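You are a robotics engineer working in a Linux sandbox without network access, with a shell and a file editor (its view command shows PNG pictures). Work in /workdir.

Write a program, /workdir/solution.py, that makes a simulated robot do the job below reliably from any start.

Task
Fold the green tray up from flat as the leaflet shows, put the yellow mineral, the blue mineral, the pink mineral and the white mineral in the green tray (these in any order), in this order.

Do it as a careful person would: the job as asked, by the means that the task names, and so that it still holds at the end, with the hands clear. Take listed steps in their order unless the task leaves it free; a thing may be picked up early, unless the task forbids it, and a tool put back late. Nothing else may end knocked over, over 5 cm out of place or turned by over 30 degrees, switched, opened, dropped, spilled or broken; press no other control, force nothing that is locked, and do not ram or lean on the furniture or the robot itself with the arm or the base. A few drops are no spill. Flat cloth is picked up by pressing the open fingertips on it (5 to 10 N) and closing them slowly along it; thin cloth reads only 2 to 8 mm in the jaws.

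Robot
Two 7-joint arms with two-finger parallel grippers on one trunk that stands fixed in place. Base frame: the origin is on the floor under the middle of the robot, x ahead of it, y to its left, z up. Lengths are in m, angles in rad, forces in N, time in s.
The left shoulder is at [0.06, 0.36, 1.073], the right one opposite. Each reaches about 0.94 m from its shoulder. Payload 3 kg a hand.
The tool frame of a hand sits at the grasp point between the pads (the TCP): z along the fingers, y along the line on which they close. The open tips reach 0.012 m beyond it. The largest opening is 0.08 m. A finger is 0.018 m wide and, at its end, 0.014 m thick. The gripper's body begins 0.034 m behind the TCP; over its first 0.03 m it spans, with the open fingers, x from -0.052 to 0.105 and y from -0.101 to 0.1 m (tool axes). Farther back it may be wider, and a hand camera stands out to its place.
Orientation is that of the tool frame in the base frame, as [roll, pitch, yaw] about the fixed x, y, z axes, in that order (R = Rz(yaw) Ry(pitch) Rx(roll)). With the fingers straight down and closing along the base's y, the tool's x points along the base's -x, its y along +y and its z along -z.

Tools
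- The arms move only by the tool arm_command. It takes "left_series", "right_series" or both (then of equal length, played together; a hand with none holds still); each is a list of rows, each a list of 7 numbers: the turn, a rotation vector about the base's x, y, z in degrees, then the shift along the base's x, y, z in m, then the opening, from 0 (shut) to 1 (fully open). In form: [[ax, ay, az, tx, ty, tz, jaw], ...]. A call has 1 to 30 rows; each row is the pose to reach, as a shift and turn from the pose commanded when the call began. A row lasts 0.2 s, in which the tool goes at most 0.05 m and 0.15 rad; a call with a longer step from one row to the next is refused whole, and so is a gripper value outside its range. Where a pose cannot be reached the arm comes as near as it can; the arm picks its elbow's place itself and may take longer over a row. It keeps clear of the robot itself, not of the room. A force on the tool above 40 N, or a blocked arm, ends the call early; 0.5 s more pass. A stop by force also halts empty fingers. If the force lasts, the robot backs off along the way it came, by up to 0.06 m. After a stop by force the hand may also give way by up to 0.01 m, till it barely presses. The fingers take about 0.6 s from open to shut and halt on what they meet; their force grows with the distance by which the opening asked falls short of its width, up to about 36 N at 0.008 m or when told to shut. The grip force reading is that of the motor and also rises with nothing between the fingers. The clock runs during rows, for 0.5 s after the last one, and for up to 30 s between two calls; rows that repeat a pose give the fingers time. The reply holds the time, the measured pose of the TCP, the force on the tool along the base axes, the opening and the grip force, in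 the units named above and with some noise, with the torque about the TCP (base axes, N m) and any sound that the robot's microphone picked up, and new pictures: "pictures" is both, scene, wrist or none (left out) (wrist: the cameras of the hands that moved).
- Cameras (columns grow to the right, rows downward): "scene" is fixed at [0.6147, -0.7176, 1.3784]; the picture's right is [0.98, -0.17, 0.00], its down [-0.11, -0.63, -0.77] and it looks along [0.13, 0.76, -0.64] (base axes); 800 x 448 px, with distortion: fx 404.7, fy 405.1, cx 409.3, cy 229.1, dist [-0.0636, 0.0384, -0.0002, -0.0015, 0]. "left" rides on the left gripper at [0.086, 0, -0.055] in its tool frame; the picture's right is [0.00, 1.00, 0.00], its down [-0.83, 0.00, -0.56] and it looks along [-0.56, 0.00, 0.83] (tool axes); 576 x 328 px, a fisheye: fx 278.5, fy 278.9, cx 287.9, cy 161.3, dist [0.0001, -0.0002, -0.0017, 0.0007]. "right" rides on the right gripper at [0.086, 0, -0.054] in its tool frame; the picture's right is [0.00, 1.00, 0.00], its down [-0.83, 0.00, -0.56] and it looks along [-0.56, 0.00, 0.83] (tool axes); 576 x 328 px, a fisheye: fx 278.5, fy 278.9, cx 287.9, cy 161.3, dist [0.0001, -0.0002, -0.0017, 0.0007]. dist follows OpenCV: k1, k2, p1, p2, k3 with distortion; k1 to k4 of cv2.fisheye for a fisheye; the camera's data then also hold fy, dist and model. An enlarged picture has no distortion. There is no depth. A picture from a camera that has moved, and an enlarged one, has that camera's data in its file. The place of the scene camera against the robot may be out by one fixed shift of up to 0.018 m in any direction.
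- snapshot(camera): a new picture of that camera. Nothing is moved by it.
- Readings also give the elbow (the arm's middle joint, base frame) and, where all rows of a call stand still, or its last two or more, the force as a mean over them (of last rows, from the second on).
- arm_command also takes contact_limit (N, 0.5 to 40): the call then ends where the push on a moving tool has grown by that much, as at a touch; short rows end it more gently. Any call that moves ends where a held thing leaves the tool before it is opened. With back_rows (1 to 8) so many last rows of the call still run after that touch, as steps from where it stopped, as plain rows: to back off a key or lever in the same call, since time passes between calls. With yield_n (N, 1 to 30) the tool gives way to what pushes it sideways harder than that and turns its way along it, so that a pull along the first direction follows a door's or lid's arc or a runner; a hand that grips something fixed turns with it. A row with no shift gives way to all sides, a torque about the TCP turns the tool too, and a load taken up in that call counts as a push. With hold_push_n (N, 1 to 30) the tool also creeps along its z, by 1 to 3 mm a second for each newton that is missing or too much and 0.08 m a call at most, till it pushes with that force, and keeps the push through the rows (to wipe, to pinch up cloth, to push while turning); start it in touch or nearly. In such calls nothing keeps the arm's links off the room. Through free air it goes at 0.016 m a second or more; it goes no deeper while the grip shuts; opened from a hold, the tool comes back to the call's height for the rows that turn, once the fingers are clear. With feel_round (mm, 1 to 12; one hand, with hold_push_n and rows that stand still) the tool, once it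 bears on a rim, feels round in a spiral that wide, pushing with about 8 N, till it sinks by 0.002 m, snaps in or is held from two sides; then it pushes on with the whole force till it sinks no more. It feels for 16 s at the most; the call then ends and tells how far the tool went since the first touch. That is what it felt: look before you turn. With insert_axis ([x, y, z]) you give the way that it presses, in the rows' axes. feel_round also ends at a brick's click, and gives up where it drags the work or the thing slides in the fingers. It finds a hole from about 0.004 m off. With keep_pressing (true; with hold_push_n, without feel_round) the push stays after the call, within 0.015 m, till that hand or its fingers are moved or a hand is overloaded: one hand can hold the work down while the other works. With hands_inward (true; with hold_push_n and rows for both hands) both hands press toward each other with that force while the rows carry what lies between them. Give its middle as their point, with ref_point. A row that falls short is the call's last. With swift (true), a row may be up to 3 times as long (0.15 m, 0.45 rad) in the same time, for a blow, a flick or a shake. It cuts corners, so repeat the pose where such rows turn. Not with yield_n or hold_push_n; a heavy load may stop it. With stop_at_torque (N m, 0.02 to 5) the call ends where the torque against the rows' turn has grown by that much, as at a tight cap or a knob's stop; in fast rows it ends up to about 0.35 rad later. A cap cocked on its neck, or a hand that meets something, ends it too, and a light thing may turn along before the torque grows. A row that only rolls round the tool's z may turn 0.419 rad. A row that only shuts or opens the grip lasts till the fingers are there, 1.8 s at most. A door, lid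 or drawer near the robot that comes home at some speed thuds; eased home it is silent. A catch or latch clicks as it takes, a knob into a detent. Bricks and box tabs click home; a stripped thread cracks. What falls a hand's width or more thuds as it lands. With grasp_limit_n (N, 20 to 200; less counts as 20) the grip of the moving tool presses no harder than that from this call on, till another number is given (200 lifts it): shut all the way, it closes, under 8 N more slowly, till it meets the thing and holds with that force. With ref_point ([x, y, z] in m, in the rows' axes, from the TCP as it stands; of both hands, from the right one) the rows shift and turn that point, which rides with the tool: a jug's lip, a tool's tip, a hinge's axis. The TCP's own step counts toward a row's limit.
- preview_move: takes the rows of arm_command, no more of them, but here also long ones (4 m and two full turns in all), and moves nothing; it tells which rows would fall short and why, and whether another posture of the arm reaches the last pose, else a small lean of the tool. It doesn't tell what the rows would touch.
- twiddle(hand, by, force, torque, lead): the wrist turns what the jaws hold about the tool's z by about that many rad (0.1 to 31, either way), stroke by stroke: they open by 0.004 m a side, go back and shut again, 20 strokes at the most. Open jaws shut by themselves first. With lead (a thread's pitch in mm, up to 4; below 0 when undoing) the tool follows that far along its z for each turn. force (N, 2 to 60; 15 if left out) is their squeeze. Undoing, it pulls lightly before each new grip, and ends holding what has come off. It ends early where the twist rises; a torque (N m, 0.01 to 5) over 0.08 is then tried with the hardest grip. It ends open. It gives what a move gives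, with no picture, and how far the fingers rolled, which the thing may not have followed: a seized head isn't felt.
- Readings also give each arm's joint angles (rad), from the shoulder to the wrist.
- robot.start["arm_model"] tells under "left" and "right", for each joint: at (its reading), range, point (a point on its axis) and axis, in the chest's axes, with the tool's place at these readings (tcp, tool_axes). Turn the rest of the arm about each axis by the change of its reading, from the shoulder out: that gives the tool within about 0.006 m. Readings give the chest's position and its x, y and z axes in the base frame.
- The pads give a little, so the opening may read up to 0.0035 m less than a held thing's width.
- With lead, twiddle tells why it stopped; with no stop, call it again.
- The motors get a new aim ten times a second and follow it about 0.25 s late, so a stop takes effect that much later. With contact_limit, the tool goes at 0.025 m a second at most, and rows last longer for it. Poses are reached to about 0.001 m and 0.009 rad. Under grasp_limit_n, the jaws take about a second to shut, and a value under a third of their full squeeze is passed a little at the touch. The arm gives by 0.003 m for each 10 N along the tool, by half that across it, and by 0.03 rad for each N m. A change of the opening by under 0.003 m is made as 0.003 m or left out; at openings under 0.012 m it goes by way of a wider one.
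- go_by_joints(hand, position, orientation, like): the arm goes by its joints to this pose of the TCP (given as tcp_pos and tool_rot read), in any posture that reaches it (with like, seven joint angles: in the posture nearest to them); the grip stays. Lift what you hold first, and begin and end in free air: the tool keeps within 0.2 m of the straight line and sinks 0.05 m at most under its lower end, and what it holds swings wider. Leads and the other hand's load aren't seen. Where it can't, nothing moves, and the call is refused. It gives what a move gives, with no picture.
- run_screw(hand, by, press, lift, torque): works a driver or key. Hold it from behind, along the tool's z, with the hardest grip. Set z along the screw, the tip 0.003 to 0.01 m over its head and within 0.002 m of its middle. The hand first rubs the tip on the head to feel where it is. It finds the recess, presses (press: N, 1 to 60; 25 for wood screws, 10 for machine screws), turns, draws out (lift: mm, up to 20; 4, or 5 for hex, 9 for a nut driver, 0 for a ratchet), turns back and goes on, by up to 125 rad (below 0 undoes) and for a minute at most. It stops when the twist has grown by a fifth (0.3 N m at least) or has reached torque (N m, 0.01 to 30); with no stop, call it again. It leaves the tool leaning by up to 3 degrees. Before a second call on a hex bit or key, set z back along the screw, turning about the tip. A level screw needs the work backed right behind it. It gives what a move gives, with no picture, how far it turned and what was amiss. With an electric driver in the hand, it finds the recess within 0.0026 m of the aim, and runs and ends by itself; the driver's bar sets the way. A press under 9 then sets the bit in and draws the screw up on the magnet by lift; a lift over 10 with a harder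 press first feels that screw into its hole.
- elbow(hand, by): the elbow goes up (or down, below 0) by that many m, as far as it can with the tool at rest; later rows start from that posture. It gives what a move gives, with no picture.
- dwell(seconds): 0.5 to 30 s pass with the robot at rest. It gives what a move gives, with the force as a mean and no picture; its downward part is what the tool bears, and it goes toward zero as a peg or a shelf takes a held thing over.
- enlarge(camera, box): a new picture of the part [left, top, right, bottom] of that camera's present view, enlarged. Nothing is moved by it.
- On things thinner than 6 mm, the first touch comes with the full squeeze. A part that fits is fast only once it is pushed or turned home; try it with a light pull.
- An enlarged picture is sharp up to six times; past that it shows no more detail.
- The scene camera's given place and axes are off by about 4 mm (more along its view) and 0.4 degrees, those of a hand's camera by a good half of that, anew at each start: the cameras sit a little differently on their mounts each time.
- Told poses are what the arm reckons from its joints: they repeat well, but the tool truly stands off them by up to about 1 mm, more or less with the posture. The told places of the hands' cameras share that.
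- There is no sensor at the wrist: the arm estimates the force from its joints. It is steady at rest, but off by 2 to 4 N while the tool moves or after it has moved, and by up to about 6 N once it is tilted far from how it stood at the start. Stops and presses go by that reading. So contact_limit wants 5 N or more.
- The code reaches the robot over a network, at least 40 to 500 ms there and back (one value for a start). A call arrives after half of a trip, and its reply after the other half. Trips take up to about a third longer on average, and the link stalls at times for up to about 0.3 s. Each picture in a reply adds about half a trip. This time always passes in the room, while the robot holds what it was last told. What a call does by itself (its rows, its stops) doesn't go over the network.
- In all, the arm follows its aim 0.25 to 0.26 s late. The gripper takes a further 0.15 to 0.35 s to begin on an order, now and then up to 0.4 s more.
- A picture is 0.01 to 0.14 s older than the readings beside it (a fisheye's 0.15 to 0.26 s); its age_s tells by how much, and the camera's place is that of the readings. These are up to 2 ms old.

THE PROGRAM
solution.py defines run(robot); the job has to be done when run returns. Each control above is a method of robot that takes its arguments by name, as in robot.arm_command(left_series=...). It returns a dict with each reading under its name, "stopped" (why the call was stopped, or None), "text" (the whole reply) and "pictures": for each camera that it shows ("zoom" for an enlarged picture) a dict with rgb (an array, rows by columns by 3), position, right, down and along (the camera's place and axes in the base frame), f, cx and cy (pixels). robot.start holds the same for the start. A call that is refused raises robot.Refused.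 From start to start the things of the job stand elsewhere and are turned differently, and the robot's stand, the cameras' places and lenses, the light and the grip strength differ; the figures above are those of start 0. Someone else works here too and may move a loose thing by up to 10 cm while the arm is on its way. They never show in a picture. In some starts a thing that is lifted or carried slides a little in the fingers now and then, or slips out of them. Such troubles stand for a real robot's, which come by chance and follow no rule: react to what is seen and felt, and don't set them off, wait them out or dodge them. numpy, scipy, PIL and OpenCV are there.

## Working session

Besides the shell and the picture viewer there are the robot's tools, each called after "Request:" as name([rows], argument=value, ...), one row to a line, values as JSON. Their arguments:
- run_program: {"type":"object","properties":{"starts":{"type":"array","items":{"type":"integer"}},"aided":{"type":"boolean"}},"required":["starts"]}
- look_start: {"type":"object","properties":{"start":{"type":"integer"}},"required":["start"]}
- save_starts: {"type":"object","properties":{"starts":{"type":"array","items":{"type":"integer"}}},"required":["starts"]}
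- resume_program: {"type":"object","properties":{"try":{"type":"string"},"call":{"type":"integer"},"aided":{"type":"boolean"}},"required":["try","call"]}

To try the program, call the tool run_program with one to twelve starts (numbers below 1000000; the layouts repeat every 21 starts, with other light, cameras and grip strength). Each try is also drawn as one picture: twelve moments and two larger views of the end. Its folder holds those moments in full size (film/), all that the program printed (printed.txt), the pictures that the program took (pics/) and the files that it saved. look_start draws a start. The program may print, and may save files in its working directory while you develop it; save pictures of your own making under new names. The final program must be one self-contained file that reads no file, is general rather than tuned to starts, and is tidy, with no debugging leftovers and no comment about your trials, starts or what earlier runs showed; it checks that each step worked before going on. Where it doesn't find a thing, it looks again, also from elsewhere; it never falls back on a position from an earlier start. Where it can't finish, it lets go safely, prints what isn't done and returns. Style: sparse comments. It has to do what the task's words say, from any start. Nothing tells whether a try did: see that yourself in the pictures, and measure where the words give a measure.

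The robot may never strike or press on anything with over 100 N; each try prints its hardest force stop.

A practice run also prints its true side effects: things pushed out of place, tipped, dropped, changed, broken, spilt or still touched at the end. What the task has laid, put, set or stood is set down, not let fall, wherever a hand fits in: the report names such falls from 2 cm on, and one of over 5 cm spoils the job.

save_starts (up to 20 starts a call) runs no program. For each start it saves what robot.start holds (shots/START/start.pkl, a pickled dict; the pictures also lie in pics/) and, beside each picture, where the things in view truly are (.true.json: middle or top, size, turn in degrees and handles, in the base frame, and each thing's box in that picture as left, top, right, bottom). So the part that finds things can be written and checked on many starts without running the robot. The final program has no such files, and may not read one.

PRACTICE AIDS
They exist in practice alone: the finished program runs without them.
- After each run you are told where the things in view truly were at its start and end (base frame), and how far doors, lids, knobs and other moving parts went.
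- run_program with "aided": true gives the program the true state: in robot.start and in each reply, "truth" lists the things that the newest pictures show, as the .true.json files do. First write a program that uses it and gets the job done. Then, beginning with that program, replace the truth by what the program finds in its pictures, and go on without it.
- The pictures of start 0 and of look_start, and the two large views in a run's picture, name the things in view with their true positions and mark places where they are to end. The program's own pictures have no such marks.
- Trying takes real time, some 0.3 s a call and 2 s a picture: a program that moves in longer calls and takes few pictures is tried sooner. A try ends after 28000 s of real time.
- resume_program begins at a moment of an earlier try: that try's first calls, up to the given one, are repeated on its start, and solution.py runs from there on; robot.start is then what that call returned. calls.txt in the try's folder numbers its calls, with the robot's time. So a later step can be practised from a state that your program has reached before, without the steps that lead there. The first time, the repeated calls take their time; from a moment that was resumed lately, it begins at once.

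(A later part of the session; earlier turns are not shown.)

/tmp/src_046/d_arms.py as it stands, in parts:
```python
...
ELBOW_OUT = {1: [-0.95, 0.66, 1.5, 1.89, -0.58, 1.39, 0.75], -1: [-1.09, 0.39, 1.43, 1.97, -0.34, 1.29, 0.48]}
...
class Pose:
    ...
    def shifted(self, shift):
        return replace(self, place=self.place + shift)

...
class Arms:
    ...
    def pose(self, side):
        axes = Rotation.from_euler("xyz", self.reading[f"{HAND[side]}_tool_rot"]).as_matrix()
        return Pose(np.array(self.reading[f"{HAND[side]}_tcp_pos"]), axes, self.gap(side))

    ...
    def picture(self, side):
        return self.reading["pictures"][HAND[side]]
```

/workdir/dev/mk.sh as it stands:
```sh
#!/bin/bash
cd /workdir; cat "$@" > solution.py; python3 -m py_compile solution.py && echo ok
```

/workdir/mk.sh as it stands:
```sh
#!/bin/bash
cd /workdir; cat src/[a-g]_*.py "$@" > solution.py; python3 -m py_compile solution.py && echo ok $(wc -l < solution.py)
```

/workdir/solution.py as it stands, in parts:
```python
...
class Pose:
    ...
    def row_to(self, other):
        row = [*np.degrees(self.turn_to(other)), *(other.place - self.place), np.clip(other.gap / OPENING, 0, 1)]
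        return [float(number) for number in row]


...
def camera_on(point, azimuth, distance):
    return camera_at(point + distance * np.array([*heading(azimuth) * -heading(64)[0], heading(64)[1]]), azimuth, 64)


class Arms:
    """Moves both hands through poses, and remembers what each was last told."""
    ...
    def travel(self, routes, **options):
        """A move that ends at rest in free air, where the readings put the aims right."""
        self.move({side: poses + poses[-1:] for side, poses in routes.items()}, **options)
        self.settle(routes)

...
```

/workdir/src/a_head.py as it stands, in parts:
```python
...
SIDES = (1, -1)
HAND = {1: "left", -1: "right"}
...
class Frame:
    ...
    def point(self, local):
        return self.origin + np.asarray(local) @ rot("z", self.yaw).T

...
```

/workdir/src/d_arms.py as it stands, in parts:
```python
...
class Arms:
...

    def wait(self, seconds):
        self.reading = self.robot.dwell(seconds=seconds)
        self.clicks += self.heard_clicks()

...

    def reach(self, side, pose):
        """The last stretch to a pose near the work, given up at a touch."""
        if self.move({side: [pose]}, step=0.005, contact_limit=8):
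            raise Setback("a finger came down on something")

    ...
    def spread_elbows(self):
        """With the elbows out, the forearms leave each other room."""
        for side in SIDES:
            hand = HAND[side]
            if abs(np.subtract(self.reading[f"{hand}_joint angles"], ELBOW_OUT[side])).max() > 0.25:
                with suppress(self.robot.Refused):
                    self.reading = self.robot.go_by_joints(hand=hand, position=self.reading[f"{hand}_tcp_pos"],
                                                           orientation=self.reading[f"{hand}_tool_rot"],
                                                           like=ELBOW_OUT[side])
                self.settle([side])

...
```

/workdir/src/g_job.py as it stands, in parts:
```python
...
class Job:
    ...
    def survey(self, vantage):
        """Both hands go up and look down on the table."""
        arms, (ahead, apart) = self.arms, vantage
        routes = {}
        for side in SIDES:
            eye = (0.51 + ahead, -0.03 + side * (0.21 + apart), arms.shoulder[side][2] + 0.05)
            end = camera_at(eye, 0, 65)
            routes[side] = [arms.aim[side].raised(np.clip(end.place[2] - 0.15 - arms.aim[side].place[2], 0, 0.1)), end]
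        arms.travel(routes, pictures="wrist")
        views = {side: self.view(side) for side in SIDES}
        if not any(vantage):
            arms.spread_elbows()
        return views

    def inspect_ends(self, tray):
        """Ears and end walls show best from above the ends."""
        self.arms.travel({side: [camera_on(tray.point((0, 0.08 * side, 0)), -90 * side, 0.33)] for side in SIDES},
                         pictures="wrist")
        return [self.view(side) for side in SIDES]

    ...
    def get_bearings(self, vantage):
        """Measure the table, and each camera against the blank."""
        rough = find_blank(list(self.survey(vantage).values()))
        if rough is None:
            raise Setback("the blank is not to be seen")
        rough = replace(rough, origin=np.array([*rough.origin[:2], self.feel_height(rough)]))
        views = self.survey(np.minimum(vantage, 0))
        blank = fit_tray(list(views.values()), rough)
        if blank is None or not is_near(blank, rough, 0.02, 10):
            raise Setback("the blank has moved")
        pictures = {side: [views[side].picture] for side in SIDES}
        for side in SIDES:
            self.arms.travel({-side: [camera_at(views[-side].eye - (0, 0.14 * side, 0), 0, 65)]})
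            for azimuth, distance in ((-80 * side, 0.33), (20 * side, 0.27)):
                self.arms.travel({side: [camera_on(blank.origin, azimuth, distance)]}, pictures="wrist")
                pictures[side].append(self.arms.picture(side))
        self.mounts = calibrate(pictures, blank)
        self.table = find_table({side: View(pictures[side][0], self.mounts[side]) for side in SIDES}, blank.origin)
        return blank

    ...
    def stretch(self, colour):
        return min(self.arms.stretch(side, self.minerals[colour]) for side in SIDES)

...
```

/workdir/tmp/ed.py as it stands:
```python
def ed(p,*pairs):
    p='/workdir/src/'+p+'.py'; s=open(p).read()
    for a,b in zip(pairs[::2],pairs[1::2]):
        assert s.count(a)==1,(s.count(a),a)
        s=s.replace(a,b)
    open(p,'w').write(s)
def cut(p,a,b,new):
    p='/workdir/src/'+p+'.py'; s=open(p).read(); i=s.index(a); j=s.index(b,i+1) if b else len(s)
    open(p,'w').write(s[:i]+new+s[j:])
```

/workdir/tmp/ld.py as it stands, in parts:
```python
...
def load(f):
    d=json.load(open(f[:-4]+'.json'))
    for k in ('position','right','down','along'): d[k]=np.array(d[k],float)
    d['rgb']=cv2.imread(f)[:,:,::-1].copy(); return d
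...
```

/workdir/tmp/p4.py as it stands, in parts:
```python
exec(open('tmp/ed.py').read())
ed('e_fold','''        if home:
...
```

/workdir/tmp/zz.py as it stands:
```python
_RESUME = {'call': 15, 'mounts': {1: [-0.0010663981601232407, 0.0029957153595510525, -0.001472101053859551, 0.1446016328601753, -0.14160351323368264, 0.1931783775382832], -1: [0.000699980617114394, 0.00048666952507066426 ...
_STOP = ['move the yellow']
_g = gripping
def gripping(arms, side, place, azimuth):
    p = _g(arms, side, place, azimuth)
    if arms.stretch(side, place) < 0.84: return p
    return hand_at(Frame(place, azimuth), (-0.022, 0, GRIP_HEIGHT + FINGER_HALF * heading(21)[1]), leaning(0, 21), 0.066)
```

```bash
cd /workdir && python3 - <<'E'
import json, glob, pickle, numpy as np, importlib.util
spec = importlib.util.spec_from_file_location('s','solution.py'); s = importlib.util.module_from_spec(spec); import sys; sys.modules['s']=s; spec.loader.exec_module(s)
rows=[]
for n in range(21):
    tr=None
    for f in glob.glob(f'shots/{n}/pics/*.true.json'):
        for t in json.load(open(f))['things']:
            if t['name']=='green tray': tr=t
    if tr is None: continue
    o=np.array(tr['centre'])
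    out=[]
    for side in (1,-1):
        for az,dist in ((-80*side,.33),(20*side,.27)):
            p=s.camera_on(o,az,dist)
            out.append(np.linalg.norm((p.place-(0.06,0.36*side,0))[:2]))
    rows.append((n,o,out))
for n,o,out in sorted(rows,key=lambda r:-r[2][1]): print(n,o,np.round(out,3))
E
cat res.py | head -40
cat > tmp/probe.py <<'E'

def run(robot):
    robot.start.setdefault("arm_model", {"left": {"point": [[0.06,0.36,0]]}, "right": {"point": [[0.06,-0.36,0]]}})
    arms = Arms(robot)
    print(arms.reading["text"][:900])
    goal = camera_on(np.array([0.739,-0.076,0.74]), 20, 0.27)
    print("goal", goal.place)
    rows = list(arms.rows({1:[goal, goal]}, 0.04, 0.14))
    print(robot.preview_move(left_series=[arms.aim[1].row_to(r[1]) for r in rows])["text"])
    try:
        arms.travel({1:[goal]})
    except Setback as e:
        print(e)
    print(arms.reading["text"])
E
sh mk.sh tmp/probe.py
```

```text
8 [ 0.739 -0.075  0.741] [0.762 0.782 0.702 0.707]
11 [ 0.728 -0.083  0.741] [0.757 0.778 0.689 0.694]
7 [ 0.72  -0.08   0.741] [0.748 0.77  0.683 0.688]
17 [ 0.719 -0.079  0.741] [0.747 0.768 0.682 0.687]
19 [ 0.701 -0.092  0.741] [0.738 0.762 0.661 0.665]
16 [ 0.737 -0.031  0.741] [0.74  0.756 0.715 0.725]
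5 [ 0.734 -0.029  0.741] [0.737 0.753 0.713 0.723]
0 [ 0.706 -0.057  0.741] [0.725 0.745 0.677 0.685]
15 [ 0.693 -0.07   0.741] [0.72  0.742 0.66  0.668]
13 [ 0.702 -0.057  0.741] [0.721 0.742 0.673 0.682]
3 [ 0.693 -0.068  0.741] [0.719 0.741 0.661 0.669]
9 [ 0.693 -0.068  0.741] [0.719 0.741 0.661 0.669]
12 [ 0.729 -0.005  0.741] [0.722 0.736 0.718 0.731]
1 [ 0.68  -0.069  0.741] [0.708 0.731 0.649 0.657]
2 [ 0.693 -0.039  0.741] [0.705 0.724 0.672 0.682]
10 [ 0.697 -0.022  0.741] [0.701 0.718 0.682 0.694]
4 [ 0.671 -0.047  0.741] [0.689 0.711 0.648 0.659]
14 [ 0.672 -0.039  0.741] [0.686 0.707 0.652 0.664]
6 [ 0.673 -0.03   0.741] [0.683 0.702 0.657 0.67 ]
18 [ 0.685 -0.006  0.741] [0.683 0.699 0.678 0.692]
#!/usr/bin/env python3
# res.py RUN CALL [stopstep...] : build a dev program that resumes after the look ending at CALL
import sys,glob,pickle,os,numpy as np
d=glob.glob('/workdir/runs/'+sys.argv[1]+'*')[0]
L=[l for l in pickle.load(open(d+'/dump.pkl','rb'))[1] if l['call']==int(sys.argv[2])][0]
o,y,f=L['expected']
R=dict(call=L['call'],mounts={k:v.tolist() for k,v in L['mounts'].items()},table=[float(v) for v in L['table']],expected=(o.tolist(),float(y),f.tolist()),clicks=L.get('clicks',{}))
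extra=open('/workdir/tmp/extra.py').read() if os.path.exists('/workdir/tmp/extra.py') else ''
open('/workdir/tmp/zz.py','w').write(f'_RESUME = {R!r}\n_STOP = {sys.argv[3:]!r}\n'+extra)
os.system('sh /workdir/mk.sh src/z_debug.py tmp/zz.py'); print(d.split('/')[-1])
ok 1295
```

Request:
resume_program(try="070_start29", call=10)

```text
start 29: the program ran to its end; ended at 31 s after 2 calls; force stops 0; side effects: none; picture: runs/071_start29/film.png
truly, at the start (base frame, m): green tray middle [0.739, -0.076, 0.741], turned -93.0 degrees; yellow mineral middle [0.639, 0.184, 0.758], turned -66.0 degrees; green tray inside top [0.743, -0.076, 0.743], turned -93.0 degrees; blue mineral middle [0.716, 0.217, 0.759], turned -123.0 degrees; pink mineral middle [0.686, -0.376, 0.759], turned -64.0 degrees; white mineral middle [0.81, -0.362, 0.759], turned -50.0 degrees; green tray right front ear middle [0.649, -0.188, 0.741], turned to 0.0 degrees (shut 90.0, open 0.0); green tray left front ear middle [0.661, 0.046, 0.741], turned to 0.0 degrees (shut 90.0, open 0.0); green tray right inner wall middle [0.73, -0.247, 0.741], turned to 0.0 degrees (shut 90.0, open 0.0); green tray left inner wall middle [0.748, 0.096, 0.741], turned to 0.0 degrees (shut 90.0, open 0.0); green tray right wall top middle [0.731, -0.22, 0.741], turned to 0.0 degrees (shut 90.0, open 0.0); green tray left wall top middle [0.747, 0.069, 0.741], turned to 0.0 degrees (shut 90.0, open 0.0); green tray right outer wall middle [0.733, -0.193, 0.741], turned to 0.0 degrees (shut 90.0, open 0.0); green tray left outer wall middle [0.745, 0.042, 0.741], turned to 0.0 degrees (shut 90.0, open 0.0); green tray front wall middle [0.653, -0.071, 0.741], turned to 0.0 degrees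 (shut 90.0, open 0.0); green tray left back ear middle [0.83, 0.037, 0.741], turned to 0.0 degrees (shut 90.0, open 0.0)
truly, at the end (base frame, m): green tray middle [0.739, -0.075, 0.741], turned -93.0 degrees; yellow mineral middle [0.639, 0.184, 0.758], turned -66.0 degrees; green tray inside top [0.743, -0.076, 0.743], turned -93.0 degrees; blue mineral middle [0.716, 0.217, 0.759], turned -123.0 degrees; pink mineral middle [0.686, -0.376, 0.759], turned -64.0 degrees; white mineral middle [0.81, -0.362, 0.759], turned -50.0 degrees; green tray front wall middle [0.654, -0.071, 0.742], turned to 0.0 degrees (shut 90.0, open 0.0); green tray right outer wall middle [0.733, -0.193, 0.742], turned to 0.0 degrees (shut 90.0, open 0.0); green tray right front ear middle [0.649, -0.188, 0.742], turned to 0.0 degrees (shut 90.0, open 0.0); green tray back wall middle [0.825, -0.08, 0.742], turned to 0.0 degrees (shut 90.0, open 0.0); green tray right wall top middle [0.731, -0.22, 0.742], turned to -0.0 degrees (shut 90.0, open 0.0); green tray left outer wall middle [0.746, 0.042, 0.742], turned to 0.0 degrees (shut 90.0, open 0.0); green tray left front ear middle [0.661, 0.046, 0.742], turned to 0.0 degrees (shut 90.0, open 0.0); green tray right back ear middle [0.817, -0.197, 0.742], turned to 0.0 degrees (shut 90.0, open 0.0); green tray right inner wall middle [0.73, -0.247, 0.742], turned to -0.0 degrees (shut 90.0, open 0.0); green tray left wall top middle [0.747, 0.069, 0.742], turned to -0.0 degrees (shut 90.0, open 0.0)
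truly, parts that move: green tray right front ear turns from 90 (shut) to 0 (open) degrees: 0 at the start, 0 to 0 on the way, 0 at the end; green tray left front ear turns from 90 (shut) to 0 (open) degrees: 0 at the start, 0 to 0 on the way, 0 at the end; green tray right inner wall turns from 90 (shut) to 0 (open) degrees: 0 at the start, 0 to 0 on the way, -0 at the end; green tray left inner wall turns from 90 (shut) to 0 (open) degrees: 0 at the start, 0 to 0 on the way, -0 at the end; green tray right wall top turns from 90 (shut) to 0 (open) degrees: 0 at the start, 0 to 0 on the way, -0 at the end; green tray left wall top turns from 90 (shut) to 0 (open) degrees: 0 at the start, 0 to 0 on the way, -0 at the end; green tray right outer wall turns from 90 (shut) to 0 (open) degrees: 0 at the start, 0 to 0 on the way, 0 at the end; green tray left outer wall turns from 90 (shut) to 0 (open) degrees: 0 at the start, 0 to 0 on the way, 0 at the end
time: 27.3
left_tcp_pos: [0.7293, -0.0106, 0.969]
left_tool_rot: [-3.138, -0.138, 1.744]
left_wrist_force: [1.6, 0.2, -0.7]
left_ft_torque: [0.14, 0.46, 0.12]
left_finger_gap: 0.0799
left_finger_force: 0.0
left_joint angles: [0.108, 1.171, 1.061, 0.819, -1.011, 1.625, -0.595]
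left_elbow: [0.357, 0.2551, 1.1591]
right_tcp_pos: [0.5861, -0.3812, 1.0553]
right_tool_rot: [-3.142, -0.159, 3.14]
right_wrist_force: [1.5, 0.9, 0.7]
right_ft_torque: [-0.11, 0.22, -0.1]
right_finger_gap: 0.0797
right_finger_force: 0.0
right_joint angles: [-1.393, 0.243, 1.429, 2.021, -0.244, 1.257, 0.15]
right_elbow: [0.1558, -0.4319, 1.3771]
left joints allow a turn about the tool's z of: [2.967, -2.618]
chest position: [-0.0001, -0.0001, 1.0731]
chest axes: [[1.0, -0.0001, 0.0], [0.0001, 1.0, 0.0001], [0.0, -0.0001, 1.0]]
goal [ 0.70061198 -0.0899721   0.91624076]
every row is in reach
time: 31.2
left_tcp_pos: [0.7016, -0.0894, 0.9172]
left_tool_rot: [3.138, -0.136, -2.785]
left_wrist_force: [1.8, -0.4, -1.0]
left_ft_torque: [-0.05, 0.55, 0.13]
left_finger_gap: 0.0799
left_finger_force: 0.0
left_joint angles: [0.565, 1.114, 0.049, 0.691, 0.065, 1.421, 0.932]
left_elbow: [0.3282, 0.1851, 1.1389]
right_tcp_pos: [0.5858, -0.3797, 1.055]
right_tool_rot: [-3.142, -0.159, 3.14]
right_wrist_force: [1.5, 1.7, 0.6]
right_ft_torque: [-0.2, 0.26, -0.12]
right_finger_gap: 0.0797
right_finger_force: 0.0
right_joint angles: [-1.391, 0.241, 1.429, 2.023, -0.243, 1.255, 0.15]
right_elbow: [0.156, -0.4309, 1.377]
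left joints allow a turn about the tool's z of: [4.712, -1.222]
chest position: [-0.0001, 0.0002, 1.0731]
chest axes: [[1.0, 0.0, 0.0], [0.0, 1.0, -0.0001], [0.0, 0.0001, 1.0]]
```

```bash
cd /workdir && python3 - <<'E'
exec(open('tmp/ed.py').read())
ed('d_arms', '''    def reach(self, side, pose):
''', '''    def look_from(self, routes):
        """Take pictures at the ends of the routes, or as near to them as the hands get."""
        try:
            self.travel(routes, pictures="wrist")
        except Setback:
            self.travel({side: [self.aim[side]] for side in routes}, pictures="wrist")

    def reach(self, side, pose):
''', '''    def wait(self, seconds):
''', '''    def drawn_in(self, side, pose, stretch):
        """The pose, brought toward the shoulder if it lies farther out than stretch."""
        excess = max(1 - stretch / self.stretch(side, pose.place), 0)
        return pose.shifted((self.shoulder[side] - pose.place) * (excess, excess, 0))

    def wait(self, seconds):
''', '''            hand = HAND[side]
            if abs(np.subtract(self.reading[f"{hand}_joint angles"], ELBOW_OUT[side])).max() > 0.25:
''', '''            hand, high = HAND[side], self.pose(side).place[2] > self.shoulder[side][2] - 0.1
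            if high and abs(np.subtract(self.reading[f"{hand}_joint angles"], ELBOW_OUT[side])).max() > 0.25:
''')
ed('g_job', '''        arms.travel(routes, pictures="wrist")
''', '''        arms.look_from(routes)
''', '''        self.arms.travel({side: [camera_on(tray.point((0, 0.08 * side, 0)), -90 * side, 0.33)] for side in SIDES},
                         pictures="wrist")
''', '''        self.arms.look_from({side: [camera_on(tray.point((0, 0.08 * side, 0)), -90 * side, 0.33)] for side in SIDES})
''', '''                self.arms.travel({side: [camera_on(blank.origin, azimuth, distance)]}, pictures="wrist")
''', '''                pose = self.arms.drawn_in(side, camera_on(blank.origin, azimuth, distance), 0.74)
                self.arms.look_from({side: [pose]})
''')
E
cat > tmp/probe.py <<'E'

def run(robot):
    robot.start.setdefault("arm_model", {"left": {"point": [[0.06,0.36,0]]}, "right": {"point": [[0.06,-0.36,0]]}})
    arms = Arms(robot)
    goal = camera_on(np.array([0.739,-0.076,0.74]), 20, 0.27)
    near = arms.drawn_in(1, goal, 0.74)
    print("goal", goal.place, near.place, arms.stretch(1, near.place))
    arms.look_from({1: [near]})
    print(list(arms.reading["pictures"]), arms.reading["left_joint angles"])
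    arms.look_from({1: [goal.shifted((0.0,-0.08,0.05))]})
    print(list(arms.reading["pictures"]), arms.reading["left_joint angles"], arms.pose(1).place, arms.picture(1)["position"])
    arms.look_from({s: [arms.aim[s]] for s in SIDES})
    print(list(arms.reading["pictures"]))
E
sh mk.sh tmp/probe.py; awk 'length>120' src/[a-g]*.py
```

```text
ok 1306
```

Request:
resume_program(try="070_start29", call=10)

```text
start 29: the program ran to its end; ended at 36 s after 4 calls; force stops 0; side effects: none; picture: runs/072_start29/film.png
truly, at the start (base frame, m): green tray middle [0.739, -0.076, 0.741], turned -93.0 degrees; yellow mineral middle [0.639, 0.184, 0.758], turned -66.0 degrees; green tray inside top [0.743, -0.076, 0.743], turned -93.0 degrees; blue mineral middle [0.716, 0.217, 0.759], turned -123.0 degrees; pink mineral middle [0.686, -0.376, 0.759], turned -64.0 degrees; white mineral middle [0.81, -0.362, 0.759], turned -50.0 degrees; green tray right front ear middle [0.649, -0.188, 0.741], turned to 0.0 degrees (shut 90.0, open 0.0); green tray left front ear middle [0.661, 0.046, 0.741], turned to 0.0 degrees (shut 90.0, open 0.0); green tray right inner wall middle [0.73, -0.247, 0.741], turned to 0.0 degrees (shut 90.0, open 0.0); green tray left inner wall middle [0.748, 0.096, 0.741], turned to 0.0 degrees (shut 90.0, open 0.0); green tray right wall top middle [0.731, -0.22, 0.741], turned to 0.0 degrees (shut 90.0, open 0.0); green tray left wall top middle [0.747, 0.069, 0.741], turned to 0.0 degrees (shut 90.0, open 0.0); green tray right outer wall middle [0.733, -0.193, 0.741], turned to 0.0 degrees (shut 90.0, open 0.0); green tray left outer wall middle [0.745, 0.042, 0.741], turned to 0.0 degrees (shut 90.0, open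 0.0); green tray front wall middle [0.653, -0.071, 0.741], turned to 0.0 degrees (shut 90.0, open 0.0); green tray left back ear middle [0.83, 0.037, 0.741], turned to 0.0 degrees (shut 90.0, open 0.0)
truly, at the end (base frame, m): green tray middle [0.739, -0.075, 0.741], turned -93.0 degrees; yellow mineral middle [0.639, 0.184, 0.758], turned -66.0 degrees; green tray inside top [0.743, -0.076, 0.743], turned -93.0 degrees; blue mineral middle [0.716, 0.217, 0.759], turned -123.0 degrees; pink mineral middle [0.686, -0.376, 0.759], turned -64.0 degrees; white mineral middle [0.81, -0.362, 0.759], turned -50.0 degrees; green tray front wall middle [0.654, -0.071, 0.742], turned to 0.0 degrees (shut 90.0, open 0.0); green tray right front ear middle [0.649, -0.188, 0.742], turned to 0.0 degrees (shut 90.0, open 0.0); green tray right outer wall middle [0.733, -0.193, 0.742], turned to 0.0 degrees (shut 90.0, open 0.0); green tray right wall top middle [0.731, -0.22, 0.742], turned to -0.0 degrees (shut 90.0, open 0.0); green tray right inner wall middle [0.73, -0.247, 0.742], turned to -0.0 degrees (shut 90.0, open 0.0); green tray back wall middle [0.825, -0.08, 0.742], turned to 0.0 degrees (shut 90.0, open 0.0); green tray right back ear middle [0.817, -0.197, 0.742], turned to 0.0 degrees (shut 90.0, open 0.0); green tray left front ear middle [0.661, 0.046, 0.742], turned to 0.0 degrees (shut 90.0, open 0.0); green tray left outer wall middle [0.746, 0.042, 0.742], turned to 0.0 degrees (shut 90.0, open 0.0); green tray left wall top middle [0.747, 0.069, 0.742], turned to -0.0 degrees (shut 90.0, open 0.0)
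truly, parts that move: green tray right front ear turns from 90 (shut) to 0 (open) degrees: 0 at the start, 0 to 0 on the way, 0 at the end; green tray left front ear turns from 90 (shut) to 0 (open) degrees: 0 at the start, 0 to 0 on the way, 0 at the end; green tray right inner wall turns from 90 (shut) to 0 (open) degrees: 0 at the start, 0 to 0 on the way, -0 at the end; green tray left inner wall turns from 90 (shut) to 0 (open) degrees: 0 at the start, 0 to 0 on the way, -0 at the end; green tray right wall top turns from 90 (shut) to 0 (open) degrees: 0 at the start, 0 to 0 on the way, -0 at the end; green tray left wall top turns from 90 (shut) to 0 (open) degrees: 0 at the start, 0 to 0 on the way, -0 at the end; green tray right outer wall turns from 90 (shut) to 0 (open) degrees: 0 at the start, 0 to 0 on the way, 0 at the end; green tray left outer wall turns from 90 (shut) to 0 (open) degrees: 0 at the start, 0 to 0 on the way, 0 at the end
goal [ 0.70061198 -0.0899721   0.91624076] [ 0.66552097 -0.06533315  0.91624076] 0.74
['left'] [0.009, 1.115, 1.023, 1.155, -0.784, 1.363, 1.271]
['left'] [0.412, 1.3, 0.897, 0.457, -0.728, 1.606, 1.115] [ 0.6837 -0.1185  0.9422] [ 0.6112 -0.1452  1.0088]
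['right', 'left']
```

```bash
cd /workdir && sh mk.sh && md5sum solution.py && cp solution.py tmp/clean_v2.py
```

```text
ok 1293
743e1d1f8c31009ed26c79e9e3c1f73c  solution.py
```

Request:
run_program(starts=[29,26])

```text
start 29: the program ran to its end; ended at 798 s after 289 calls; force stops 0; side effects: none; picture: runs/073_start29/film.png
truly, at the start (base frame, m): green tray middle [0.739, -0.076, 0.741], turned -93.0 degrees; yellow mineral middle [0.639, 0.184, 0.758], turned -66.0 degrees; green tray inside top [0.743, -0.076, 0.743], turned -93.0 degrees; blue mineral middle [0.716, 0.217, 0.759], turned -123.0 degrees; pink mineral middle [0.686, -0.376, 0.759], turned -64.0 degrees; white mineral middle [0.81, -0.362, 0.759], turned -50.0 degrees; green tray right front ear middle [0.649, -0.188, 0.741], turned to 0.0 degrees (shut 90.0, open 0.0); green tray left front ear middle [0.661, 0.046, 0.741], turned to 0.0 degrees (shut 90.0, open 0.0); green tray right inner wall middle [0.73, -0.247, 0.741], turned to 0.0 degrees (shut 90.0, open 0.0); green tray left inner wall middle [0.748, 0.096, 0.741], turned to 0.0 degrees (shut 90.0, open 0.0); green tray right wall top middle [0.731, -0.22, 0.741], turned to 0.0 degrees (shut 90.0, open 0.0); green tray left wall top middle [0.747, 0.069, 0.741], turned to 0.0 degrees (shut 90.0, open 0.0); green tray right outer wall middle [0.733, -0.193, 0.741], turned to 0.0 degrees (shut 90.0, open 0.0); green tray left outer wall middle [0.745, 0.042, 0.741], turned to 0.0 degrees (shut 90.0, open 0.0); green tray front wall middle [0.653, -0.071, 0.741], turned to 0.0 degrees (shut 90.0, open 0.0); green tray left back ear middle [0.83, 0.037, 0.741], turned to 0.0 degrees (shut 90.0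, open 0.0)
truly, at the end (base frame, m): green tray middle [0.614, -0.042, 0.741], turned -90.0 degrees; yellow mineral middle [0.64, -0.043, 0.761], turned -89.0 degrees; green tray inside top [0.618, -0.042, 0.743], turned -90.0 degrees; blue mineral middle [0.586, -0.043, 0.762], turned -91.0 degrees; pink mineral middle [0.615, -0.095, 0.762], turned 2.0 degrees; white mineral middle [0.615, 0.005, 0.762], turned 1.0 degrees; green tray right wall top middle [0.615, -0.132, 0.79], turned to 90.2 degrees (shut 90.0, open 0.0); green tray left wall top middle [0.614, 0.048, 0.79], turned to 89.0 degrees (shut 90.0, open 0.0); green tray right outer wall middle [0.615, -0.136, 0.766], turned to 89.4 degrees (shut 90.0, open 0.0); green tray right inner wall middle [0.615, -0.129, 0.766], turned to 88.9 degrees (shut 90.0, open 0.0); green tray left outer wall middle [0.614, 0.051, 0.766], turned to 89.4 degrees (shut 90.0, open 0.0); green tray left inner wall middle [0.614, 0.044, 0.766], turned to 90.1 degrees (shut 90.0, open 0.0); green tray front wall middle [0.553, -0.043, 0.766], turned to 89.4 degrees (shut 90.0, open 0.0); green tray back wall middle [0.676, -0.042, 0.766], turned to 89.4 degrees (shut 90.0, open 0.0)
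truly, parts that move: green tray right front ear turns from 90 (shut) to 0 (open) degrees: 0 at the start, -22.7 to 151.5 on the way, 89.5 at the end; green tray left front ear turns from 90 (shut) to 0 (open) degrees: 0 at the start, -22.7 to 155.2 on the way, 89.5 at the end; green tray right inner wall turns from 90 (shut) to 0 (open) degrees: 0 at the start, 0 to 103.4 on the way, 88.9 at the end; green tray left inner wall turns from 90 (shut) to 0 (open) degrees: 0 at the start, 0 to 109 on the way, 90.1 at the end; green tray right wall top turns from 90 (shut) to 0 (open) degrees: 0 at the start, 0 to 99.3 on the way, 90.2 at the end; green tray left wall top turns from 90 (shut) to 0 (open) degrees: 0 at the start, 0 to 99 on the way, 89 at the end; green tray right outer wall turns from 90 (shut) to 0 (open) degrees: 0 at the start, 0 to 90.6 on the way, 89.4 at the end; green tray left outer wall turns from 90 (shut) to 0 (open) degrees: 0 at the start, 0 to 91.4 on the way, 89.4 at the end
The tray is folded and holds all four minerals.

start 26: the program ran to its end; ended at 795 s after 315 calls; force stops 0; side effects: none; picture: runs/073_start26/film.png
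truly, at the start (base frame, m): green tray middle [0.734, -0.029, 0.741], turned -101.0 degrees; yellow mineral middle [0.587, 0.151, 0.758], turned -57.0 degrees; green tray inside top [0.738, -0.03, 0.743], turned -101.0 degrees; blue mineral middle [0.892, 0.123, 0.759], turned -85.0 degrees; pink mineral middle [0.6, -0.26, 0.759], turned -123.0 degrees; white mineral middle [0.747, -0.314, 0.759], turned -39.0 degrees; green tray left front ear middle [0.674, 0.102, 0.741], turned to 0.0 degrees (shut 90.0, open 0.0); green tray right front ear middle [0.629, -0.127, 0.741], turned to 0.0 degrees (shut 90.0, open 0.0); green tray left inner wall middle [0.768, 0.139, 0.741], turned to 0.0 degrees (shut 90.0, open 0.0); green tray left wall top middle [0.762, 0.113, 0.741], turned to 0.0 degrees (shut 90.0, open 0.0); green tray left outer wall middle [0.757, 0.086, 0.741], turned to 0.0 degrees (shut 90.0, open 0.0); green tray right inner wall middle [0.7, -0.197, 0.741], turned to 0.0 degrees (shut 90.0, open 0.0); green tray right wall top middle [0.706, -0.171, 0.741], turned to 0.0 degrees (shut 90.0, open 0.0); green tray right outer wall middle [0.711, -0.144, 0.741], turned to 0.0 degrees (shut 90.0, open 0.0); green tray front wall middle [0.65, -0.012, 0.741], turned to 0.0 degrees (shut 90.0, open 0.0); green tray left back ear middle [0.84, 0.069, 0.741], turned to 0.0 degrees (shut 90.0, open 0.0)
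truly, at the end (base frame, m): green tray middle [0.617, -0.042, 0.741], turned -90.0 degrees; yellow mineral middle [0.644, -0.042, 0.761], turned -89.0 degrees; green tray inside top [0.621, -0.042, 0.743], turned -90.0 degrees; blue mineral middle [0.59, -0.042, 0.762], turned -89.0 degrees; pink mineral middle [0.618, -0.091, 0.762], turned 0.0 degrees; white mineral middle [0.616, 0.009, 0.76], turned 2.0 degrees; green tray right wall top middle [0.617, -0.132, 0.79], turned to 89.7 degrees (shut 90.0, open 0.0); green tray left wall top middle [0.617, 0.049, 0.79], turned to 89.9 degrees (shut 90.0, open 0.0); green tray right outer wall middle [0.617, -0.135, 0.766], turned to 89.4 degrees (shut 90.0, open 0.0); green tray right inner wall middle [0.617, -0.128, 0.766], turned to 89.4 degrees (shut 90.0, open 0.0); green tray left outer wall middle [0.617, 0.052, 0.766], turned to 89.4 degrees (shut 90.0, open 0.0); green tray left inner wall middle [0.617, 0.045, 0.766], turned to 89.3 degrees (shut 90.0, open 0.0); green tray front wall middle [0.555, -0.042, 0.766], turned to 89.4 degrees (shut 90.0, open 0.0); green tray back wall middle [0.679, -0.041, 0.766], turned to 89.4 degrees (shut 90.0, open 0.0)
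truly, parts that move: green tray left front ear turns from 90 (shut) to 0 (open) degrees: 0 at the start, -19.2 to 151.8 on the way, 89.5 at the end; green tray right front ear turns from 90 (shut) to 0 (open) degrees: 0 at the start, -19.2 to 153 on the way, 89.5 at the end; green tray left inner wall turns from 90 (shut) to 0 (open) degrees: 0 at the start, 0 to 109.2 on the way, 89.3 at the end; green tray left wall top turns from 90 (shut) to 0 (open) degrees: 0 at the start, 0 to 98.7 on the way, 89.9 at the end; green tray left outer wall turns from 90 (shut) to 0 (open) degrees: 0 at the start, 0 to 91.3 on the way, 89.4 at the end; green tray right inner wall turns from 90 (shut) to 0 (open) degrees: 0 at the start, 0 to 107.5 on the way, 89.4 at the end; green tray right wall top turns from 90 (shut) to 0 (open) degrees: 0 at the start, 0 to 99.6 on the way, 89.7 at the end; green tray right outer wall turns from 90 (shut) to 0 (open) degrees: 0 at the start, 0 to 90.6 on the way, 89.4 at the end
Trying to put the white mineral in the tray: what the hand held got away.
The tray is folded and holds all four minerals.
```

View /workdir/runs/070_start38/film.png

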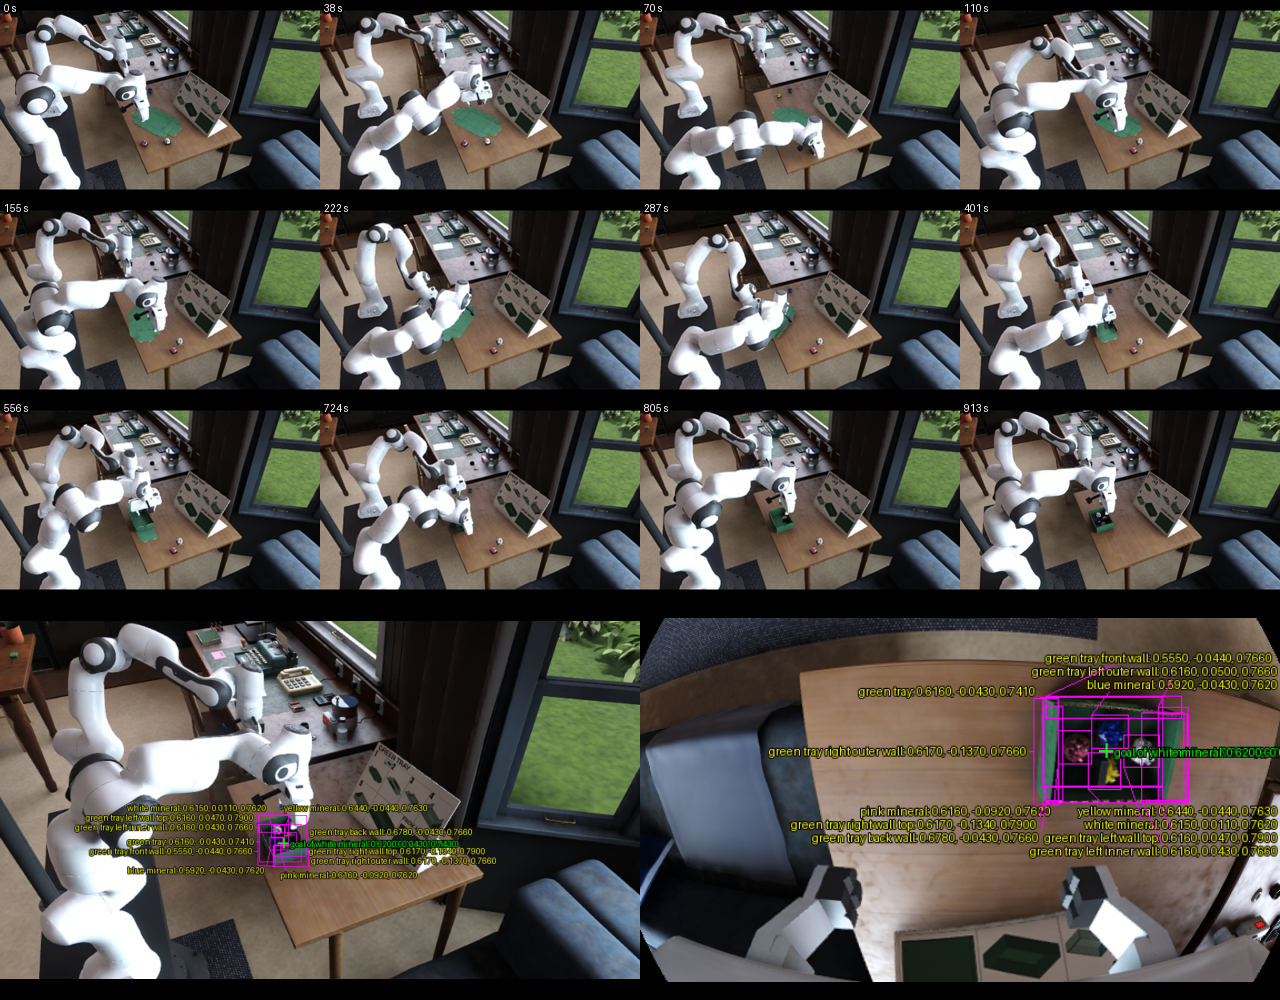

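Request:
run_program(starts=[28,41,42,43,44,45,50,53,58,59,61,68])

```text
start 28: the program ran to its end; ended at 812 s after 305 calls; force stops 0; side effects: none; picture: runs/074_start28/film.png
truly, at the start (base frame, m): green tray middle [0.72, -0.08, 0.741], turned -92.0 degrees; yellow mineral middle [0.63, 0.228, 0.758], turned -90.0 degrees; green tray inside top [0.724, -0.08, 0.743], turned -92.0 degrees; blue mineral middle [0.769, 0.227, 0.759], turned -110.0 degrees; pink mineral middle [0.606, -0.298, 0.759], turned -61.0 degrees; white mineral middle [0.748, -0.335, 0.759], turned -39.0 degrees; green tray left inner wall middle [0.726, 0.091, 0.741], turned to 0.0 degrees (shut 90.0, open 0.0); green tray left wall top middle [0.725, 0.064, 0.741], turned to 0.0 degrees (shut 90.0, open 0.0); green tray left front ear middle [0.639, 0.039, 0.741], turned to 0.0 degrees (shut 90.0, open 0.0); green tray left outer wall middle [0.724, 0.037, 0.741], turned to 0.0 degrees (shut 90.0, open 0.0); green tray right front ear middle [0.632, -0.194, 0.741], turned to 0.0 degrees (shut 90.0, open 0.0); green tray left back ear middle [0.808, 0.034, 0.741], turned to 0.0 degrees (shut 90.0, open 0.0); green tray right inner wall middle [0.714, -0.252, 0.741], turned to 0.0 degrees (shut 90.0, open 0.0); green tray right wall top middle [0.715, -0.225, 0.741], turned to 0.0 degrees (shut 90.0, open 0.0); green tray right outer wall middle [0.716, -0.198, 0.741], turned to 0.0 degrees (shut 90.0, open 0.0); green tray front wall middle [0.634, -0.078, 0.741], turned to 0.0 degrees (shut 90.0, open 0.0)
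truly, at the end (base frame, m): green tray middle [0.62, -0.044, 0.741], turned -89.0 degrees; yellow mineral middle [0.646, -0.043, 0.761], turned -89.0 degrees; green tray inside top [0.624, -0.044, 0.743], turned -89.0 degrees; blue mineral middle [0.594, -0.043, 0.762], turned -88.0 degrees; pink mineral middle [0.621, -0.095, 0.762], turned 1.0 degrees; white mineral middle [0.62, 0.007, 0.762], turned 90.0 degrees; green tray right wall top middle [0.622, -0.134, 0.79], turned to 90.4 degrees (shut 90.0, open 0.0); green tray left wall top middle [0.618, 0.046, 0.79], turned to 89.4 degrees (shut 90.0, open 0.0); green tray right outer wall middle [0.622, -0.137, 0.766], turned to 89.4 degrees (shut 90.0, open 0.0); green tray right inner wall middle [0.622, -0.13, 0.766], turned to 88.8 degrees (shut 90.0, open 0.0); green tray left outer wall middle [0.618, 0.05, 0.766], turned to 89.4 degrees (shut 90.0, open 0.0); green tray left inner wall middle [0.618, 0.043, 0.766], turned to 89.8 degrees (shut 90.0, open 0.0); green tray front wall middle [0.558, -0.045, 0.766], turned to 89.4 degrees (shut 90.0, open 0.0); green tray back wall middle [0.682, -0.042, 0.766], turned to 89.4 degrees (shut 90.0, open 0.0)
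truly, parts that move: green tray left inner wall turns from 90 (shut) to 0 (open) degrees: 0 at the start, 0 to 109.4 on the way, 89.8 at the end; green tray left wall top turns from 90 (shut) to 0 (open) degrees: 0 at the start, 0 to 99.2 on the way, 89.4 at the end; green tray left front ear turns from 90 (shut) to 0 (open) degrees: 0 at the start, -20.4 to 152.7 on the way, 89.5 at the end; green tray left outer wall turns from 90 (shut) to 0 (open) degrees: 0 at the start, 0 to 91.5 on the way, 89.4 at the end; green tray right front ear turns from 90 (shut) to 0 (open) degrees: 0 at the start, -20.4 to 152.2 on the way, 89.5 at the end; green tray left back ear turns from 90 (shut) to 0 (open) degrees: 0 at the start, -21.9 to 152.1 on the way, 89.5 at the end; green tray right inner wall turns from 90 (shut) to 0 (open) degrees: 0 at the start, -0.5 to 107 on the way, 88.8 at the end; green tray right wall top turns from 90 (shut) to 0 (open) degrees: 0 at the start, -0.7 to 99.5 on the way, 90.4 at the end
The tray is folded and holds all four minerals.

start 41: the program ran to its end; ended at 836 s after 301 calls; force stops 0; side effects: none; picture: runs/074_start41/film.png
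truly, at the start (base frame, m): green tray middle [0.718, -0.018, 0.741], turned -102.0 degrees; yellow mineral middle [0.649, 0.192, 0.758], turned -116.0 degrees; green tray inside top [0.722, -0.018, 0.743], turned -102.0 degrees; blue mineral middle [0.758, 0.265, 0.759], turned -98.0 degrees; pink mineral middle [0.577, -0.224, 0.759], turned -97.0 degrees; white mineral middle [0.67, -0.286, 0.759], turned -112.0 degrees; green tray left front ear middle [0.659, 0.114, 0.741], turned to 0.0 degrees (shut 90.0, open 0.0); green tray left inner wall middle [0.753, 0.15, 0.742], turned to 0.0 degrees (shut 90.0, open 0.0); green tray left wall top middle [0.748, 0.124, 0.742], turned to 0.0 degrees (shut 90.0, open 0.0); green tray left outer wall middle [0.742, 0.097, 0.741], turned to 0.0 degrees (shut 90.0, open 0.0); green tray right inner wall middle [0.682, -0.186, 0.742], turned to 0.0 degrees (shut 90.0, open 0.0); green tray right wall top middle [0.688, -0.159, 0.742], turned to 0.0 degrees (shut 90.0, open 0.0); green tray right front ear middle [0.611, -0.115, 0.741], turned to 0.0 degrees (shut 90.0, open 0.0); green tray right outer wall middle [0.694, -0.133, 0.742], turned to 0.0 degrees (shut 90.0, open 0.0); green tray front wall middle [0.634, 0.0, 0.741], turned to -0.0 degrees (shut 90.0, open 0.0); green tray left back ear middle [0.824, 0.079, 0.741], turned to -0.0 degrees (shut 90.0, open 0.0)
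truly, at the end (base frame, m): green tray middle [0.616, -0.045, 0.741], turned -89.0 degrees; yellow mineral middle [0.642, -0.045, 0.761], turned -90.0 degrees; green tray inside top [0.62, -0.045, 0.743], turned -89.0 degrees; blue mineral middle [0.589, -0.046, 0.762], turned -90.0 degrees; pink mineral middle [0.618, -0.094, 0.762], turned 1.0 degrees; white mineral middle [0.616, 0.007, 0.762], turned 1.0 degrees; green tray right wall top middle [0.618, -0.136, 0.789], turned to 90.8 degrees (shut 90.0, open 0.0); green tray left wall top middle [0.615, 0.045, 0.79], turned to 89.2 degrees (shut 90.0, open 0.0); green tray right outer wall middle [0.618, -0.139, 0.766], turned to 89.4 degrees (shut 90.0, open 0.0); green tray right inner wall middle [0.618, -0.132, 0.766], turned to 88.3 degrees (shut 90.0, open 0.0); green tray left outer wall middle [0.615, 0.048, 0.766], turned to 89.4 degrees (shut 90.0, open 0.0); green tray left inner wall middle [0.615, 0.041, 0.766], turned to 90.0 degrees (shut 90.0, open 0.0); green tray front wall middle [0.555, -0.046, 0.766], turned to 89.4 degrees (shut 90.0, open 0.0); green tray back wall middle [0.678, -0.044, 0.766], turned to 89.4 degrees (shut 90.0, open 0.0)
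truly, parts that move: green tray left front ear turns from 90 (shut) to 0 (open) degrees: 0 at the start, -19.4 to 155.1 on the way, 89.5 at the end; green tray left inner wall turns from 90 (shut) to 0 (open) degrees: 0 at the start, 0 to 102.6 on the way, 90 at the end; green tray left wall top turns from 90 (shut) to 0 (open) degrees: 0 at the start, 0 to 99.1 on the way, 89.2 at the end; green tray left outer wall turns from 90 (shut) to 0 (open) degrees: 0 at the start, 0 to 91.3 on the way, 89.4 at the end; green tray right inner wall turns from 90 (shut) to 0 (open) degrees: 0 at the start, 0 to 107.2 on the way, 88.3 at the end; green tray right wall top turns from 90 (shut) to 0 (open) degrees: 0 at the start, 0 to 98.7 on the way, 90.8 at the end; green tray right front ear turns from 90 (shut) to 0 (open) degrees: 0 at the start, -19.4 to 155.5 on the way, 89.5 at the end; green tray right outer wall turns from 90 (shut) to 0 (open) degrees: 0 at the start, 0 to 90.7 on the way, 89.4 at the end
The tray is folded and holds all four minerals.

start 42: the program ran to its end; ended at 865 s after 302 calls; force stops 0; side effects: none; picture: runs/074_start42/film.png
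truly, at the start (base frame, m): green tray middle [0.706, -0.058, 0.741], turned -87.0 degrees; yellow mineral middle [0.582, 0.138, 0.758], turned -100.0 degrees; green tray inside top [0.71, -0.058, 0.743], turned -87.0 degrees; blue mineral middle [0.725, 0.27, 0.759], turned -111.0 degrees; pink mineral middle [0.62, -0.371, 0.759], turned -134.0 degrees; white mineral middle [0.807, -0.287, 0.759], turned -75.0 degrees; green tray right front ear middle [0.627, -0.178, 0.741], turned to 0.0 degrees (shut 90.0, open 0.0); green tray left front ear middle [0.617, 0.055, 0.741], turned to 0.0 degrees (shut 90.0, open 0.0); green tray right inner wall middle [0.714, -0.229, 0.741], turned to 0.0 degrees (shut 90.0, open 0.0); green tray right wall top middle [0.713, -0.202, 0.741], turned to 0.0 degrees (shut 90.0, open 0.0); green tray right outer wall middle [0.711, -0.175, 0.741], turned to 0.0 degrees (shut 90.0, open 0.0); green tray left inner wall middle [0.699, 0.114, 0.741], turned to 0.0 degrees (shut 90.0, open 0.0); green tray left wall top middle [0.7, 0.087, 0.741], turned to 0.0 degrees (shut 90.0, open 0.0); green tray front wall middle [0.621, -0.062, 0.741], turned to 0.0 degrees (shut 90.0, open 0.0); green tray left outer wall middle [0.701, 0.06, 0.741], turned to 0.0 degrees (shut 90.0, open 0.0); green tray right back ear middle [0.796, -0.171, 0.741], turned to 0.0 degrees (shut 90.0, open 0.0)
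truly, at the end (base frame, m): green tray middle [0.62, -0.037, 0.741], turned -89.0 degrees; yellow mineral middle [0.646, -0.036, 0.761], turned -90.0 degrees; green tray inside top [0.624, -0.037, 0.743], turned -89.0 degrees; blue mineral middle [0.595, -0.037, 0.762], turned -89.0 degrees; pink mineral middle [0.623, -0.087, 0.762], turned 2.0 degrees; white mineral middle [0.618, 0.012, 0.762], turned 3.0 degrees; green tray right wall top middle [0.622, -0.127, 0.79], turned to 89.4 degrees (shut 90.0, open 0.0); green tray left wall top middle [0.618, 0.053, 0.79], turned to 88.2 degrees (shut 90.0, open 0.0); green tray right outer wall middle [0.623, -0.131, 0.766], turned to 89.4 degrees (shut 90.0, open 0.0); green tray right inner wall middle [0.622, -0.124, 0.766], turned to 89.7 degrees (shut 90.0, open 0.0); green tray left outer wall middle [0.618, 0.056, 0.766], turned to 89.4 degrees (shut 90.0, open 0.0); green tray left inner wall middle [0.618, 0.049, 0.766], turned to 91.0 degrees (shut 90.0, open 0.0); green tray front wall middle [0.559, -0.039, 0.766], turned to 89.4 degrees (shut 90.0, open 0.0); green tray back wall middle [0.682, -0.036, 0.766], turned to 89.4 degrees (shut 90.0, open 0.0)
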